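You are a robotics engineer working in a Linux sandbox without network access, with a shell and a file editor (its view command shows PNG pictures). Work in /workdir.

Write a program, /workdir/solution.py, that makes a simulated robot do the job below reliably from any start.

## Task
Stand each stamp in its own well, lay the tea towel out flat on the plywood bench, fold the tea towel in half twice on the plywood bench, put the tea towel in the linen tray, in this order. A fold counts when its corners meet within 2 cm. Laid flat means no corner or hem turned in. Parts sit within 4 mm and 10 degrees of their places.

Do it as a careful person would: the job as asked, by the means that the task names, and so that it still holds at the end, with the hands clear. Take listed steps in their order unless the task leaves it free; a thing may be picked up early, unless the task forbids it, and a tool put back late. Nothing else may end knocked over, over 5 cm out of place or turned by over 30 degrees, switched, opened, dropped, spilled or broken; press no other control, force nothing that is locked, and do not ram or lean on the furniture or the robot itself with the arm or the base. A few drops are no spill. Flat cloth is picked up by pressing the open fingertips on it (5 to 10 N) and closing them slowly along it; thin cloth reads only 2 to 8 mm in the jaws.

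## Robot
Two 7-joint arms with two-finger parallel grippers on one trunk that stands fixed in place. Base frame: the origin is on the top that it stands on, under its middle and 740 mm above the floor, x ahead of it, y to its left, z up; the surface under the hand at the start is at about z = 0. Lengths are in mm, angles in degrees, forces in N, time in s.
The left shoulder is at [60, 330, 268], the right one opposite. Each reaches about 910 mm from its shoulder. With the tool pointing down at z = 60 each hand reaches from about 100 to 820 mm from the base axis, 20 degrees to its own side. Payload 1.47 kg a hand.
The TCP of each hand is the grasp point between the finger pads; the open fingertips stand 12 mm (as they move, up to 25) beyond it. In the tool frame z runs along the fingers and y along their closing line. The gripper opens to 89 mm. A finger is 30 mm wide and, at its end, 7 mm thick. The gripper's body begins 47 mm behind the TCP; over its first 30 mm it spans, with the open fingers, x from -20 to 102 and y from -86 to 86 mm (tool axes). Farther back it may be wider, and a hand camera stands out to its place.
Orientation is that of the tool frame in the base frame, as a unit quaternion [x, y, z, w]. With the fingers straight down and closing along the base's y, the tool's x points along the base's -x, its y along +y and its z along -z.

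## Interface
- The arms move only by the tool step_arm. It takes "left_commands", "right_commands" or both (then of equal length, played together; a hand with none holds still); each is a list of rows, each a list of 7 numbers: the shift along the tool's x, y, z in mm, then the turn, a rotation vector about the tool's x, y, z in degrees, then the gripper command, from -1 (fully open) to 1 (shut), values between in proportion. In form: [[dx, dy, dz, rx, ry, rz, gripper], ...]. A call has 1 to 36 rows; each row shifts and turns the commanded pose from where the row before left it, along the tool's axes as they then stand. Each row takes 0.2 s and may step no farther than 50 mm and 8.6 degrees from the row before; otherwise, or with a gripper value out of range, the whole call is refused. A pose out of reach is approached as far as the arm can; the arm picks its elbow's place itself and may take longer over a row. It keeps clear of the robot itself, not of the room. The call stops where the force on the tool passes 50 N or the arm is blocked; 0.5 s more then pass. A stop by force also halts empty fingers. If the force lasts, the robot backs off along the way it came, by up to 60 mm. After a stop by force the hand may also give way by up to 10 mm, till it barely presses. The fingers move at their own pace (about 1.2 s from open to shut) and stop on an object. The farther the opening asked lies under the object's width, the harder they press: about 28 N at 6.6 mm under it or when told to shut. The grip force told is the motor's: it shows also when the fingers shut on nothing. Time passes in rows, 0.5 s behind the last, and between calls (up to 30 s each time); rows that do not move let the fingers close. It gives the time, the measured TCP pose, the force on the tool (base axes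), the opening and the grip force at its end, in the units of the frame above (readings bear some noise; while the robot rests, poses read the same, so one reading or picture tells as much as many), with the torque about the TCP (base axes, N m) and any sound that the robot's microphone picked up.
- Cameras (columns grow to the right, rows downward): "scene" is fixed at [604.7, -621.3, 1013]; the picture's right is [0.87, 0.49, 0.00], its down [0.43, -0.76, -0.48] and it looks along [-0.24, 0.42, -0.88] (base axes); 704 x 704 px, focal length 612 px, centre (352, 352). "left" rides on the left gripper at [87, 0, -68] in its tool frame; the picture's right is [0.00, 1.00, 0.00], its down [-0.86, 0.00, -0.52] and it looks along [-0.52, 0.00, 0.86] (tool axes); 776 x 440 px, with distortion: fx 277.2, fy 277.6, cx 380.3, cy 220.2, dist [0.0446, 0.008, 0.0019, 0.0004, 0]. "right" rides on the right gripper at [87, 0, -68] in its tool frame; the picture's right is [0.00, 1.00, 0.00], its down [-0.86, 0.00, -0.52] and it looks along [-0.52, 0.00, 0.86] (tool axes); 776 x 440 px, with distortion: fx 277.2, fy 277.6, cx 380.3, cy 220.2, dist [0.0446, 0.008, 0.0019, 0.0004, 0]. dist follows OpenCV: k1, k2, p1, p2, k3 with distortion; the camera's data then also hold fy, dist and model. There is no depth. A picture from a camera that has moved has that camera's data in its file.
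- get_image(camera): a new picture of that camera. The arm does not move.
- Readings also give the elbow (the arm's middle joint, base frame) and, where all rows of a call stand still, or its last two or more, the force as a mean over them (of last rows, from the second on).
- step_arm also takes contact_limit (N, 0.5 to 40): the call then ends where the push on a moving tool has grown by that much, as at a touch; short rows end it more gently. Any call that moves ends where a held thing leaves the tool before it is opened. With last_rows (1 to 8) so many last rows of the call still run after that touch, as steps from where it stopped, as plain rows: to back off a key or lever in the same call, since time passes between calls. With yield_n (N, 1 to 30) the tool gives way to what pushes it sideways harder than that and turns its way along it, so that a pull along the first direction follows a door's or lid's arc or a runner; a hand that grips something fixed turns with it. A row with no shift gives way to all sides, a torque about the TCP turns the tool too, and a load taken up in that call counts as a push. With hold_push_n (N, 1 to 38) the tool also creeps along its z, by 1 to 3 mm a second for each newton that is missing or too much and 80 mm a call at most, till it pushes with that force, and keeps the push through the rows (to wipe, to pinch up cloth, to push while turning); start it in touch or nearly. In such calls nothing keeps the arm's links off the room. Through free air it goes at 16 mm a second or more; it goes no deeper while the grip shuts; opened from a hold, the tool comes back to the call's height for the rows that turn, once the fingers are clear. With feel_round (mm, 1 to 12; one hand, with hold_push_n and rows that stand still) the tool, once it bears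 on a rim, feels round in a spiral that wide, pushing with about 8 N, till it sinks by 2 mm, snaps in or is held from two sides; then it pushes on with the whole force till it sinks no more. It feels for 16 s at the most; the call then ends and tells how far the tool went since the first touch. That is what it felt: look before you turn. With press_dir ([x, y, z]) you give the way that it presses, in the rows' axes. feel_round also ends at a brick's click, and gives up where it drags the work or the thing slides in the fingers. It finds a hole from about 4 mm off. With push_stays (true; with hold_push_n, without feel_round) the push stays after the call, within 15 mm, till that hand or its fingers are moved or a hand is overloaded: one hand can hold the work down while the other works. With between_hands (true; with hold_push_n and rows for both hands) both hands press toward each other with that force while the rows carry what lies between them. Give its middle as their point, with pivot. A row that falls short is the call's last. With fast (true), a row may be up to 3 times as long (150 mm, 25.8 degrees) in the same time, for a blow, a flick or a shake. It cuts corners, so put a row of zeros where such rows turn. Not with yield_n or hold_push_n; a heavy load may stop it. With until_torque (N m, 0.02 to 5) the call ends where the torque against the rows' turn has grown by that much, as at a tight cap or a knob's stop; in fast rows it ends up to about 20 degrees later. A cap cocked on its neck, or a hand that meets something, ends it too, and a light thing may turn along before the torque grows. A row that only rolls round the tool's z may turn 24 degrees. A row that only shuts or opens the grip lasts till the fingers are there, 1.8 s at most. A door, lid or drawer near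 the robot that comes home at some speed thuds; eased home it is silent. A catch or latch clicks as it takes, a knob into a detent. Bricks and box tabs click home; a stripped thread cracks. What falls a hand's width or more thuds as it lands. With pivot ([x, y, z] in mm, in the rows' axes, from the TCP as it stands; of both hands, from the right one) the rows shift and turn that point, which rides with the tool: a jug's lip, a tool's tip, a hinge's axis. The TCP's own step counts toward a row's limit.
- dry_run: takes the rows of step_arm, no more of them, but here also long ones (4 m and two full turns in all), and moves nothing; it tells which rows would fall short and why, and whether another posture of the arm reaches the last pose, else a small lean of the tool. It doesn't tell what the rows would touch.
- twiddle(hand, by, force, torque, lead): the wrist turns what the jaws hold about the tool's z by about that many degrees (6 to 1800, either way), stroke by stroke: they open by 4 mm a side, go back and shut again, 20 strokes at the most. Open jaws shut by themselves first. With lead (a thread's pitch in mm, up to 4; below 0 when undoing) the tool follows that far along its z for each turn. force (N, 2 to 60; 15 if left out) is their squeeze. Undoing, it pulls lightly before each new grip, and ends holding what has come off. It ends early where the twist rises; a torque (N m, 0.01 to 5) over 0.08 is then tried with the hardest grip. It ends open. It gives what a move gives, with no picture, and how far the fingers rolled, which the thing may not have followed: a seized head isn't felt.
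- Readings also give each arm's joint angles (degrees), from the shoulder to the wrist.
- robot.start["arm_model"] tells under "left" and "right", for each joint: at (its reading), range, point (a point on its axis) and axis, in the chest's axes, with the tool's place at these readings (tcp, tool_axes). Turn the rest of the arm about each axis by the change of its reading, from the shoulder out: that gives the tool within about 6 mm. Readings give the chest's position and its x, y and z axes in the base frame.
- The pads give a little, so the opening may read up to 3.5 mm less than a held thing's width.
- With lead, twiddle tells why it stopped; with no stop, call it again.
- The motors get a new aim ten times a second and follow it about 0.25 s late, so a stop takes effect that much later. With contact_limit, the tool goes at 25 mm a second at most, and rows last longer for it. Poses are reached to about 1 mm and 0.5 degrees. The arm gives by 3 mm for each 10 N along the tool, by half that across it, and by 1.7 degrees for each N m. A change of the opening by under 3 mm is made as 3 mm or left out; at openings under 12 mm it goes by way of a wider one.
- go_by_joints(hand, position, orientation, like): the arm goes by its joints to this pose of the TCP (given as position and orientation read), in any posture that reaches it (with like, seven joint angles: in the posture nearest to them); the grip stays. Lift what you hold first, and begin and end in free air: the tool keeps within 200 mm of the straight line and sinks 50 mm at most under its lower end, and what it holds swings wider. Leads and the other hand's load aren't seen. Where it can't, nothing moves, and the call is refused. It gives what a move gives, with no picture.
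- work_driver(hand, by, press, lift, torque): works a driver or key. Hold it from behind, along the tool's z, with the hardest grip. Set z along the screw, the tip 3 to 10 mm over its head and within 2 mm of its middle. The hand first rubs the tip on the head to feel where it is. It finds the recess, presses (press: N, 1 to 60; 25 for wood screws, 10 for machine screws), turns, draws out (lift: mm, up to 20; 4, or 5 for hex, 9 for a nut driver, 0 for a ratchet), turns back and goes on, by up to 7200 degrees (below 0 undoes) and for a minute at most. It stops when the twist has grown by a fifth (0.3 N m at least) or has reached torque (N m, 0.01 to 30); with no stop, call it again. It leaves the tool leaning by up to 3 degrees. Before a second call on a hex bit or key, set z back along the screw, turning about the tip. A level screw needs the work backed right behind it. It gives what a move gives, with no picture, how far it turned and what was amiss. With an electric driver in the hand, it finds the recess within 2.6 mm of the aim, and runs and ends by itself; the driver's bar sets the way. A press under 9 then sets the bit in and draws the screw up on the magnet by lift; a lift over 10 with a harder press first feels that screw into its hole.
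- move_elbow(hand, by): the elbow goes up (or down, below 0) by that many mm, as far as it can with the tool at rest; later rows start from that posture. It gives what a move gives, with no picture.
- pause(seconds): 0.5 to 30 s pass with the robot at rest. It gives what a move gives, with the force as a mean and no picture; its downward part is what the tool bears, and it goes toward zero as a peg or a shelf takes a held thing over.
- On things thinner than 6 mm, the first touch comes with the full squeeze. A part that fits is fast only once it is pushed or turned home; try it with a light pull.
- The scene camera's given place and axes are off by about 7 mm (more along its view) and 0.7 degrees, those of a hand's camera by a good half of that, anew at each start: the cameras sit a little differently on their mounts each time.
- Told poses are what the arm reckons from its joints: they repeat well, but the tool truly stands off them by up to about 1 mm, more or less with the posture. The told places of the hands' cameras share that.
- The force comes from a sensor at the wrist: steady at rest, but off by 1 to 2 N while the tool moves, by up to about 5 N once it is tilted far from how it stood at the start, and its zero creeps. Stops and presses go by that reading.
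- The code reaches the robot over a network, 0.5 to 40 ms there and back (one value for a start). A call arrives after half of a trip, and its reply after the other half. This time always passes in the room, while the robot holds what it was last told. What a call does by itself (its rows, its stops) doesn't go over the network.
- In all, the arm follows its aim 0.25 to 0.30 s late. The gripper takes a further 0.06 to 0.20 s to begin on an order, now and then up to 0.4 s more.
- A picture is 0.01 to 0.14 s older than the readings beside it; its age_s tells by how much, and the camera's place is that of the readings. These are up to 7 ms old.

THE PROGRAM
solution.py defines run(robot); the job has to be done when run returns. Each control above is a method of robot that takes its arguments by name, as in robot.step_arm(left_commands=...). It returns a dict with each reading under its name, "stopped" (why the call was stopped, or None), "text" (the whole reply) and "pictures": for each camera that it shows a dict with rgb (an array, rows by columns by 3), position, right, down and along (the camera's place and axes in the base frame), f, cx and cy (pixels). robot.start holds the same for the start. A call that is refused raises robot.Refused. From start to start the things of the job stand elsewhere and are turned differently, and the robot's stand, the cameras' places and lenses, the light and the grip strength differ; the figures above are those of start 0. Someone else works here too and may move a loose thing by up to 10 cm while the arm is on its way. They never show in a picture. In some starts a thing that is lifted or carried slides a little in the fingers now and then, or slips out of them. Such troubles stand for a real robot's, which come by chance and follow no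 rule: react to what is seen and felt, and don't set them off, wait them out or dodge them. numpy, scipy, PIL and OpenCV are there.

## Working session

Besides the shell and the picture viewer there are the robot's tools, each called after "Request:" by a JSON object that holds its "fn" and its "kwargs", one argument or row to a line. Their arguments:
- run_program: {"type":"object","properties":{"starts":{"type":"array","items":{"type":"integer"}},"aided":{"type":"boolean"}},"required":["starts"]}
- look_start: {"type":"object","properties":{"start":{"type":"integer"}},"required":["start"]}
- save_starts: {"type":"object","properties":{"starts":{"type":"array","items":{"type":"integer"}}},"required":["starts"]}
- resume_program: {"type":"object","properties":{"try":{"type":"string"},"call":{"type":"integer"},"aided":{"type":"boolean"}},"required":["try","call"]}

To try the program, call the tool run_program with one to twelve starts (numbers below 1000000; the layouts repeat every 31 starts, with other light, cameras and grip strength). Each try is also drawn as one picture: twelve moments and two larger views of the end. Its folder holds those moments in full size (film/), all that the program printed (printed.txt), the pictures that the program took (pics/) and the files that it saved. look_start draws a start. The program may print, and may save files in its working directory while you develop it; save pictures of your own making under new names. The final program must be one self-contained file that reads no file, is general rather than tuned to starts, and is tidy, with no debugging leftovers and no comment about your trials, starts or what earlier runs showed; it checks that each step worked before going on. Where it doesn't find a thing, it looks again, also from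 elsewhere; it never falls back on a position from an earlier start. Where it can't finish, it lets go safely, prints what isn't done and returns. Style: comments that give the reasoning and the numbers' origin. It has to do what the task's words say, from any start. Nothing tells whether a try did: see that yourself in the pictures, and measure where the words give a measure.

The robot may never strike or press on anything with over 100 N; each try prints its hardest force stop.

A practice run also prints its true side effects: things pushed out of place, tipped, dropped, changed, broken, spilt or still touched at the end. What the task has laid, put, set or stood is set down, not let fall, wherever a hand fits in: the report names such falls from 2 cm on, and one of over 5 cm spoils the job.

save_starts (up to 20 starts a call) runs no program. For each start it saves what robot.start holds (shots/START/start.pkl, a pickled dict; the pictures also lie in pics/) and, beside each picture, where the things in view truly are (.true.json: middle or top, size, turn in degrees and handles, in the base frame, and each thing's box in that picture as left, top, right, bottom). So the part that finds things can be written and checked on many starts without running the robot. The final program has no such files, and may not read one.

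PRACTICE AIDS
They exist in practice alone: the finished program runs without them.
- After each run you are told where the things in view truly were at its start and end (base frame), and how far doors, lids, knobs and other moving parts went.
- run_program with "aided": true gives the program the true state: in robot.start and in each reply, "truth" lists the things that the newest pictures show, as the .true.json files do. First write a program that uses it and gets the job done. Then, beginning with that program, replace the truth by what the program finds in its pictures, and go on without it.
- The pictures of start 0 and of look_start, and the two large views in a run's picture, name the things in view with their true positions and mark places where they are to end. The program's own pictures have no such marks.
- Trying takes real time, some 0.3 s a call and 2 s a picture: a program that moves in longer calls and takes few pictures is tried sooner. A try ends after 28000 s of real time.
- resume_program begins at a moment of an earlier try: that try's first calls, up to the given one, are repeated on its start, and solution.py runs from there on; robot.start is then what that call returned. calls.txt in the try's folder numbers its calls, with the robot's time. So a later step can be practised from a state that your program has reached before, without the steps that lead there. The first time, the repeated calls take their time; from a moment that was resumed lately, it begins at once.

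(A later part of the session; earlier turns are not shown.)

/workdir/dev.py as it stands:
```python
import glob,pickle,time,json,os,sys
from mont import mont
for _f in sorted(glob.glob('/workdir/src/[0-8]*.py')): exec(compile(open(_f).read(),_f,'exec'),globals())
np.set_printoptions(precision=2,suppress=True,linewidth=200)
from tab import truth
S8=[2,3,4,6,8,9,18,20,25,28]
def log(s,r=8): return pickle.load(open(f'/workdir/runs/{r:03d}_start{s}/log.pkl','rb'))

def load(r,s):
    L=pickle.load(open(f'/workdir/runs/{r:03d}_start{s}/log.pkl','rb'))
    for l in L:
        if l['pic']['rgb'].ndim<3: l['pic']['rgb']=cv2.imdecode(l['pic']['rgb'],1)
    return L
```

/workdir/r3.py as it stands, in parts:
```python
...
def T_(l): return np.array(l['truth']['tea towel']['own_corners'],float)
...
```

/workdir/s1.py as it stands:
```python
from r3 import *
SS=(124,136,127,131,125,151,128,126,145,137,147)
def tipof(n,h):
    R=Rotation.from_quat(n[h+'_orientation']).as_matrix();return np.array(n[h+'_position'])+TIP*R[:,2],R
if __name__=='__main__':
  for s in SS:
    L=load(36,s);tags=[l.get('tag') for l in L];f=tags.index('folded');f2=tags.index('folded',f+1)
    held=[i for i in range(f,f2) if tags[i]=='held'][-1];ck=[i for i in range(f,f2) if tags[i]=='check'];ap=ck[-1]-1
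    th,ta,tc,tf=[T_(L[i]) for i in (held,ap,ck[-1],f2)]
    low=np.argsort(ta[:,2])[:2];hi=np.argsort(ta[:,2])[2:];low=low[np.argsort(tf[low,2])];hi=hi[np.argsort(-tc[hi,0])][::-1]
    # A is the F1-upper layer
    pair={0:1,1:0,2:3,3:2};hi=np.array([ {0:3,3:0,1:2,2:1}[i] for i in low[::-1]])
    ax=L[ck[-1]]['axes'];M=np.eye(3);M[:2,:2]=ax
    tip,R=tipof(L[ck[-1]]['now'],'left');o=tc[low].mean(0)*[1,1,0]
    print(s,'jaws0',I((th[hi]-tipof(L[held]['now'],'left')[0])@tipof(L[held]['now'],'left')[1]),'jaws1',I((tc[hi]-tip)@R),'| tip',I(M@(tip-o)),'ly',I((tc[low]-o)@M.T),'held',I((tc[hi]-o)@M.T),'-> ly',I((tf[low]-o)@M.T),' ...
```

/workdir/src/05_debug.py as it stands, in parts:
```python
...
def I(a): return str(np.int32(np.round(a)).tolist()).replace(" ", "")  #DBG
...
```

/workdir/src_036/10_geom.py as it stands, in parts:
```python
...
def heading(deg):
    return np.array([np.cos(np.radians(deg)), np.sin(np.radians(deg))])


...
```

View /workdir/v/a.jpg

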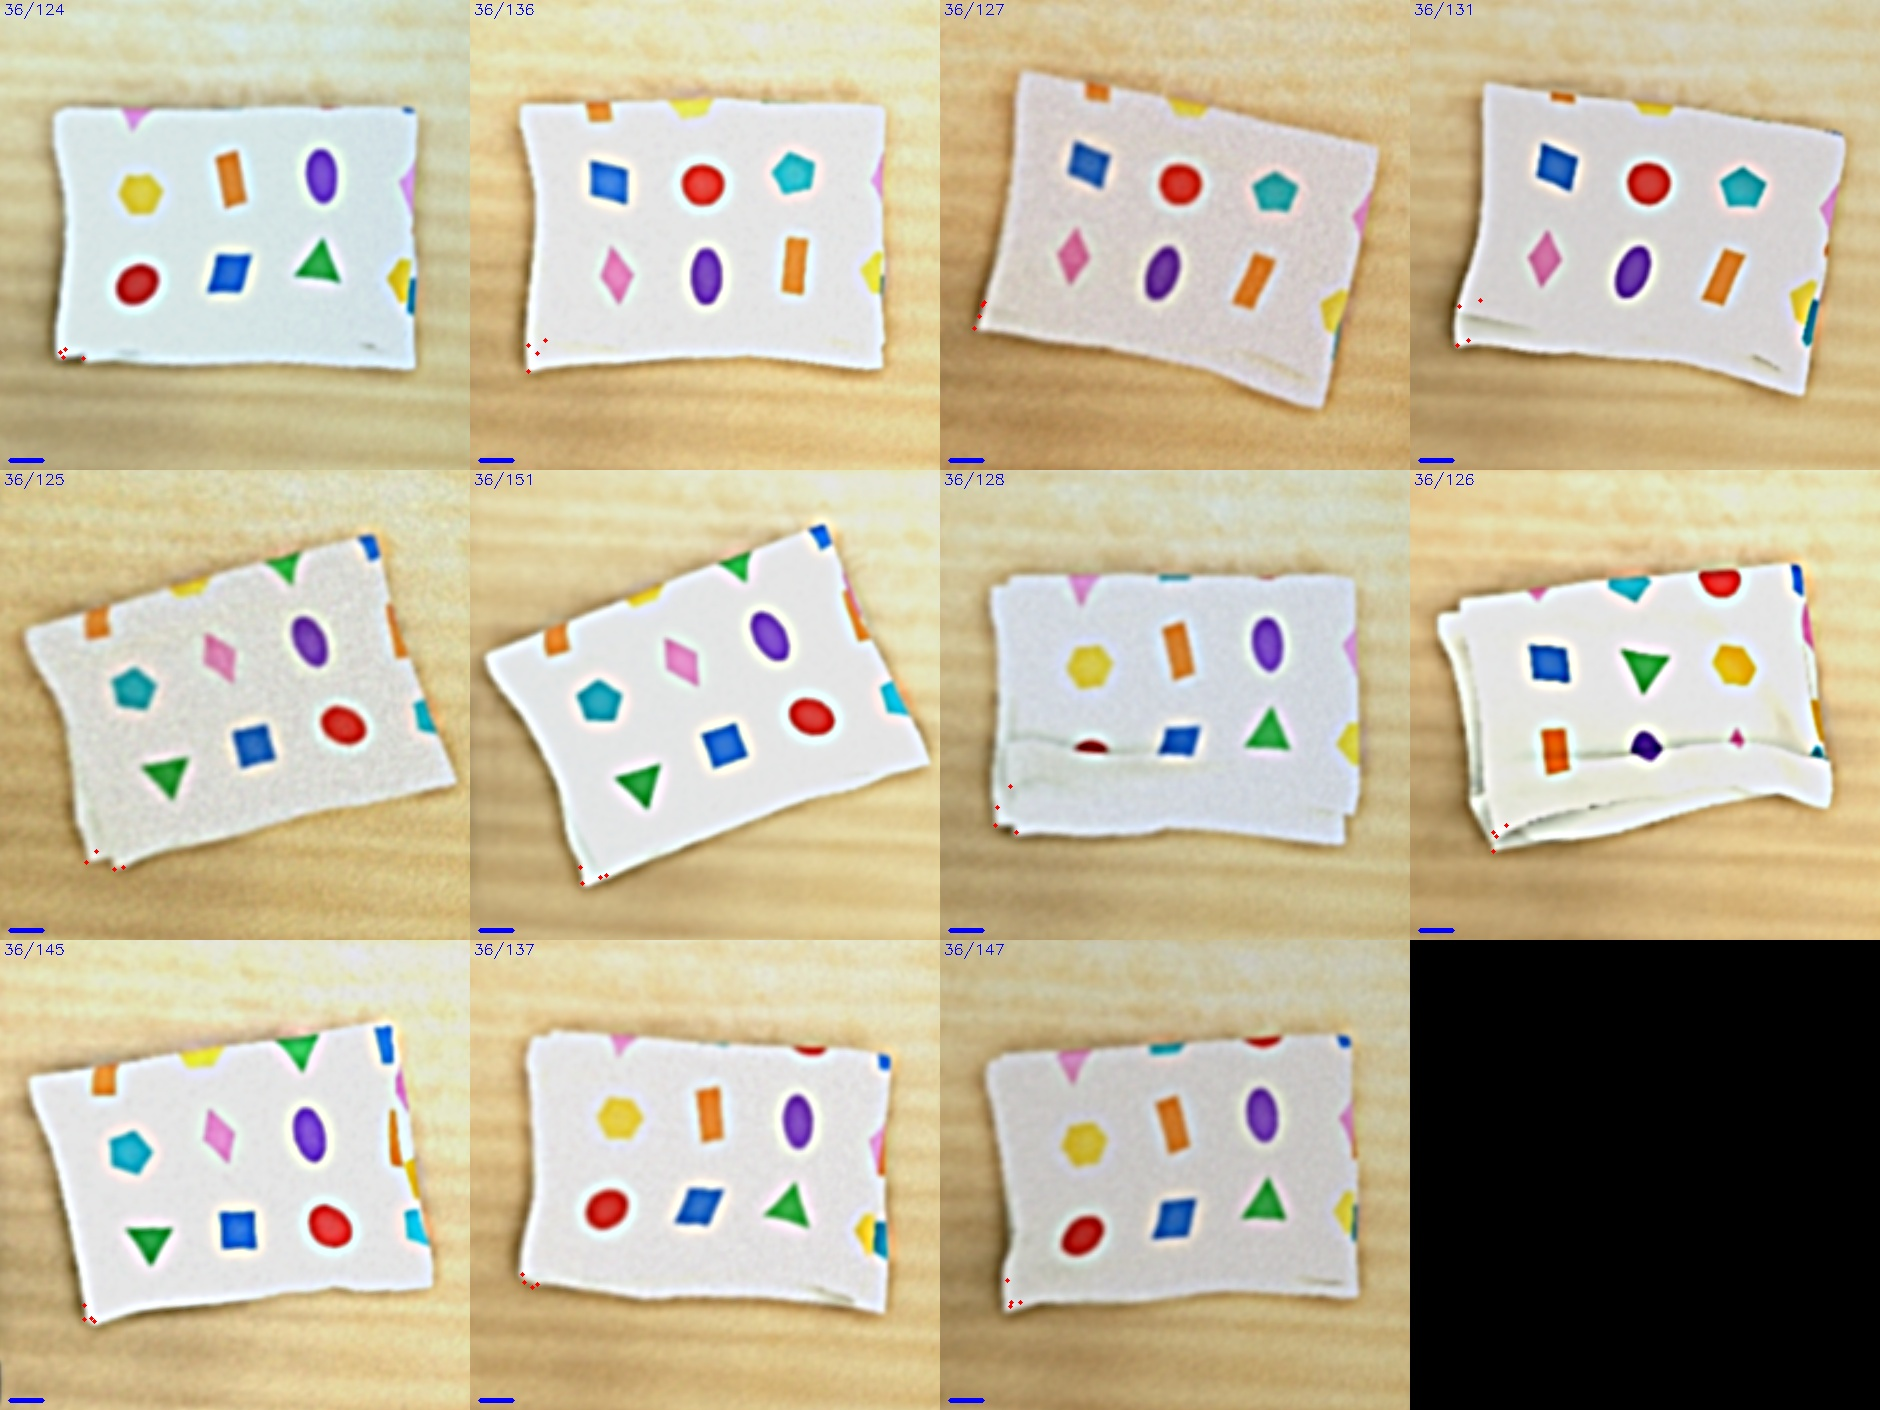

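```bash
cd /workdir && cat > s4.py <<'E'
from s1 import *
r=int(sys.argv[1]);acc={}
for s in map(int,sys.argv[2:]):
    L=load(r,s);tags=[l.get('tag') for l in L]
    if tags.count('folded')<2: continue
    f=tags.index('folded');f2=tags.index('folded',f+1);ck=[i for i in range(f,f2) if tags[i]=='check'][-1];ax=L[ck]['axes']
    ta,tf=T_(L[ck-1]),T_(L[f2]);low=np.argsort(ta[:,2])[:2];low=low[np.argsort(tf[low,2])];o=[*low,*[{0:3,3:0,1:2,2:1}[i] for i in low[::-1]]]
    out=[];prev=None
    for i in range(f2,len(L)):
        tag=tags[i]
        if tag=='folded': A=ax
        elif tag=='F2' and i>f2+1 and tags[i+1:].count('F2')==0 : A=np.array([[0,1],[1,0.]]);tag='turned'
        elif tag in('out',): A=np.array([[0,1],[1,0.]])
        elif tag=='T': y=L[i]['tray'][1];A=np.array([heading(y+90),heading(y)])
        else: continue
        c=T_(L[i])[o];m=np.column_stack([c[:,:2]@A.T,c[:,2]]);m-=m.mean(0);out.append(tag+' '+I(m));acc.setdefault(tag,{})[s]=m
    print(s,*out)
for tag in acc:
    ok=[s for s in acc[tag] if s not in (131,137,128,126)];print(tag,I(np.mean([acc[tag][s] for s in ok],0)),'change',I(np.mean([acc[tag][s]-acc['folded'][s] for s in ok],0)),'sd',I(np.std([acc[tag][s]-acc['folded'][s] for s in ok],0)))
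E
python3 s4.py 36 124 136 127 131 125 151 128 145 137 147
```

```text
124 folded [[2,3,-5],[-3,2,-3],[3,-9,0],[-1,5,8]] turned [[1,4,-5],[-3,0,-3],[5,-8,0],[-3,4,8]] out [[2,2,-6],[-3,0,-5],[3,-8,3],[-2,6,7]]
136 folded [[0,-1,-4],[-4,4,-1],[12,3,1],[-8,-6,3]] turned [[1,-1,-4],[-5,2,-1],[10,6,1],[-7,-7,3]] out [[1,-5,-8],[-4,4,0],[11,5,0],[-8,-4,8]] T [[3,-1,-4],[-1,4,0],[6,4,0],[-9,-6,4]]
127 folded [[2,0,-4],[-5,0,-2],[10,1,1],[-7,-1,4]] turned [[2,1,-4],[-4,-1,-2],[10,3,1],[-7,-2,4]] out [[2,-3,-10],[-4,0,0],[10,2,3],[-8,0,7]] T [[3,5,-4],[-2,0,-2],[9,-4,1],[-10,-1,5]]
131 folded [[10,-3,-9],[-15,-6,0],[14,4,1],[-10,6,8]] turned [[12,-1,-10],[-14,-8,0],[14,6,2],[-12,4,8]] out [[11,-4,-9],[-15,-5,0],[14,3,1],[-10,6,9]] T [[12,7,-17],[-11,-2,-6],[9,-11,22],[-9,7,2]]
125 folded [[-8,3,-3],[-3,11,-1],[5,-4,0],[6,-10,3]] turned [[-8,2,-2],[-6,10,0],[6,-2,0],[8,-8,2]] out [[-8,2,-6],[-3,9,-7],[6,-3,5],[5,-9,7]] T [[-7,2,-2],[-2,10,-1],[7,-4,1],[2,-8,3]]
151 folded [[-8,5,-4],[2,8,2],[3,-4,0],[3,-8,1]] out [[-7,3,-8],[2,8,0],[2,-4,4],[3,-8,6]] turned [[-14,15,-11],[2,7,9],[6,-7,1],[6,-16,0]]
128 folded [[-3,5,-6],[8,6,-4],[12,-7,4],[-16,-3,5]] turned [[-4,4,-6],[6,8,-4],[12,-4,4],[-14,-8,5]]
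145 folded [[-7,1,-3],[2,3,-2],[2,-1,1],[4,-3,3]] turned [[-8,0,-3],[2,3,-2],[2,-2,2],[4,-2,3]] out [[-8,1,-4],[2,3,-3],[2,-2,3],[4,-3,5]] T [[-6,4,-3],[5,1,-2],[0,-1,2],[1,-4,4]]
137 folded [[1,-5,-5],[3,-2,-3],[0,3,-1],[-5,4,8]] turned [[2,-5,-4],[3,-1,-2],[0,4,-2],[-6,3,8]] out [[2,-6,-5],[4,-3,-3],[0,3,-1],[-6,5,8]] T [[-141,-99,38],[49,30,-16],[49,33,-14],[43,35,-8]]
147 folded [[3,-5,-4],[-11,3,-2],[5,1,6],[2,0,0]] turned [[4,-4,-4],[-10,0,-2],[4,3,7],[2,1,-1]] out [[3,-5,-2],[-11,-1,-5],[4,5,8],[3,0,0]] T [[6,-6,-5],[-12,7,2],[2,0,6],[3,-2,-2]]
folded [[-2,1,-4],[-3,4,-1],[6,-2,2],[0,-3,3]] change [[0,0,0],[0,0,0],[0,0,0],[0,0,0]] sd [[0,0,0],[0,0,0],[0,0,0],[0,0,0]]
turned [[-3,2,-5],[-3,3,0],[6,-1,2],[0,-4,3]] change [[-1,2,-1],[0,-1,1],[1,1,0],[0,-1,0]] sd [[2,4,2],[1,1,2],[2,2,0],[1,3,0]]
out [[-2,-1,-6],[-3,4,-3],[5,-1,4],[-1,-2,6]] change [[0,-1,-3],[0,-1,-2],[0,1,2],[0,1,2]] sd [[0,1,3],[0,1,2],[1,1,2],[1,1,2]]
T [[0,1,-4],[-2,4,-1],[5,-1,2],[-3,-4,3]] change [[2,1,0],[2,0,0],[-2,-1,0],[-2,0,0]] sd [[1,2,0],[2,2,1],[2,2,1],[2,1,1]]
```

```bash
cd /workdir && python3 v1.py 36:131:3-6 36:147:4-8 36:151:4 36:145:4 36:124:1-4
```

```text
(no output)
```

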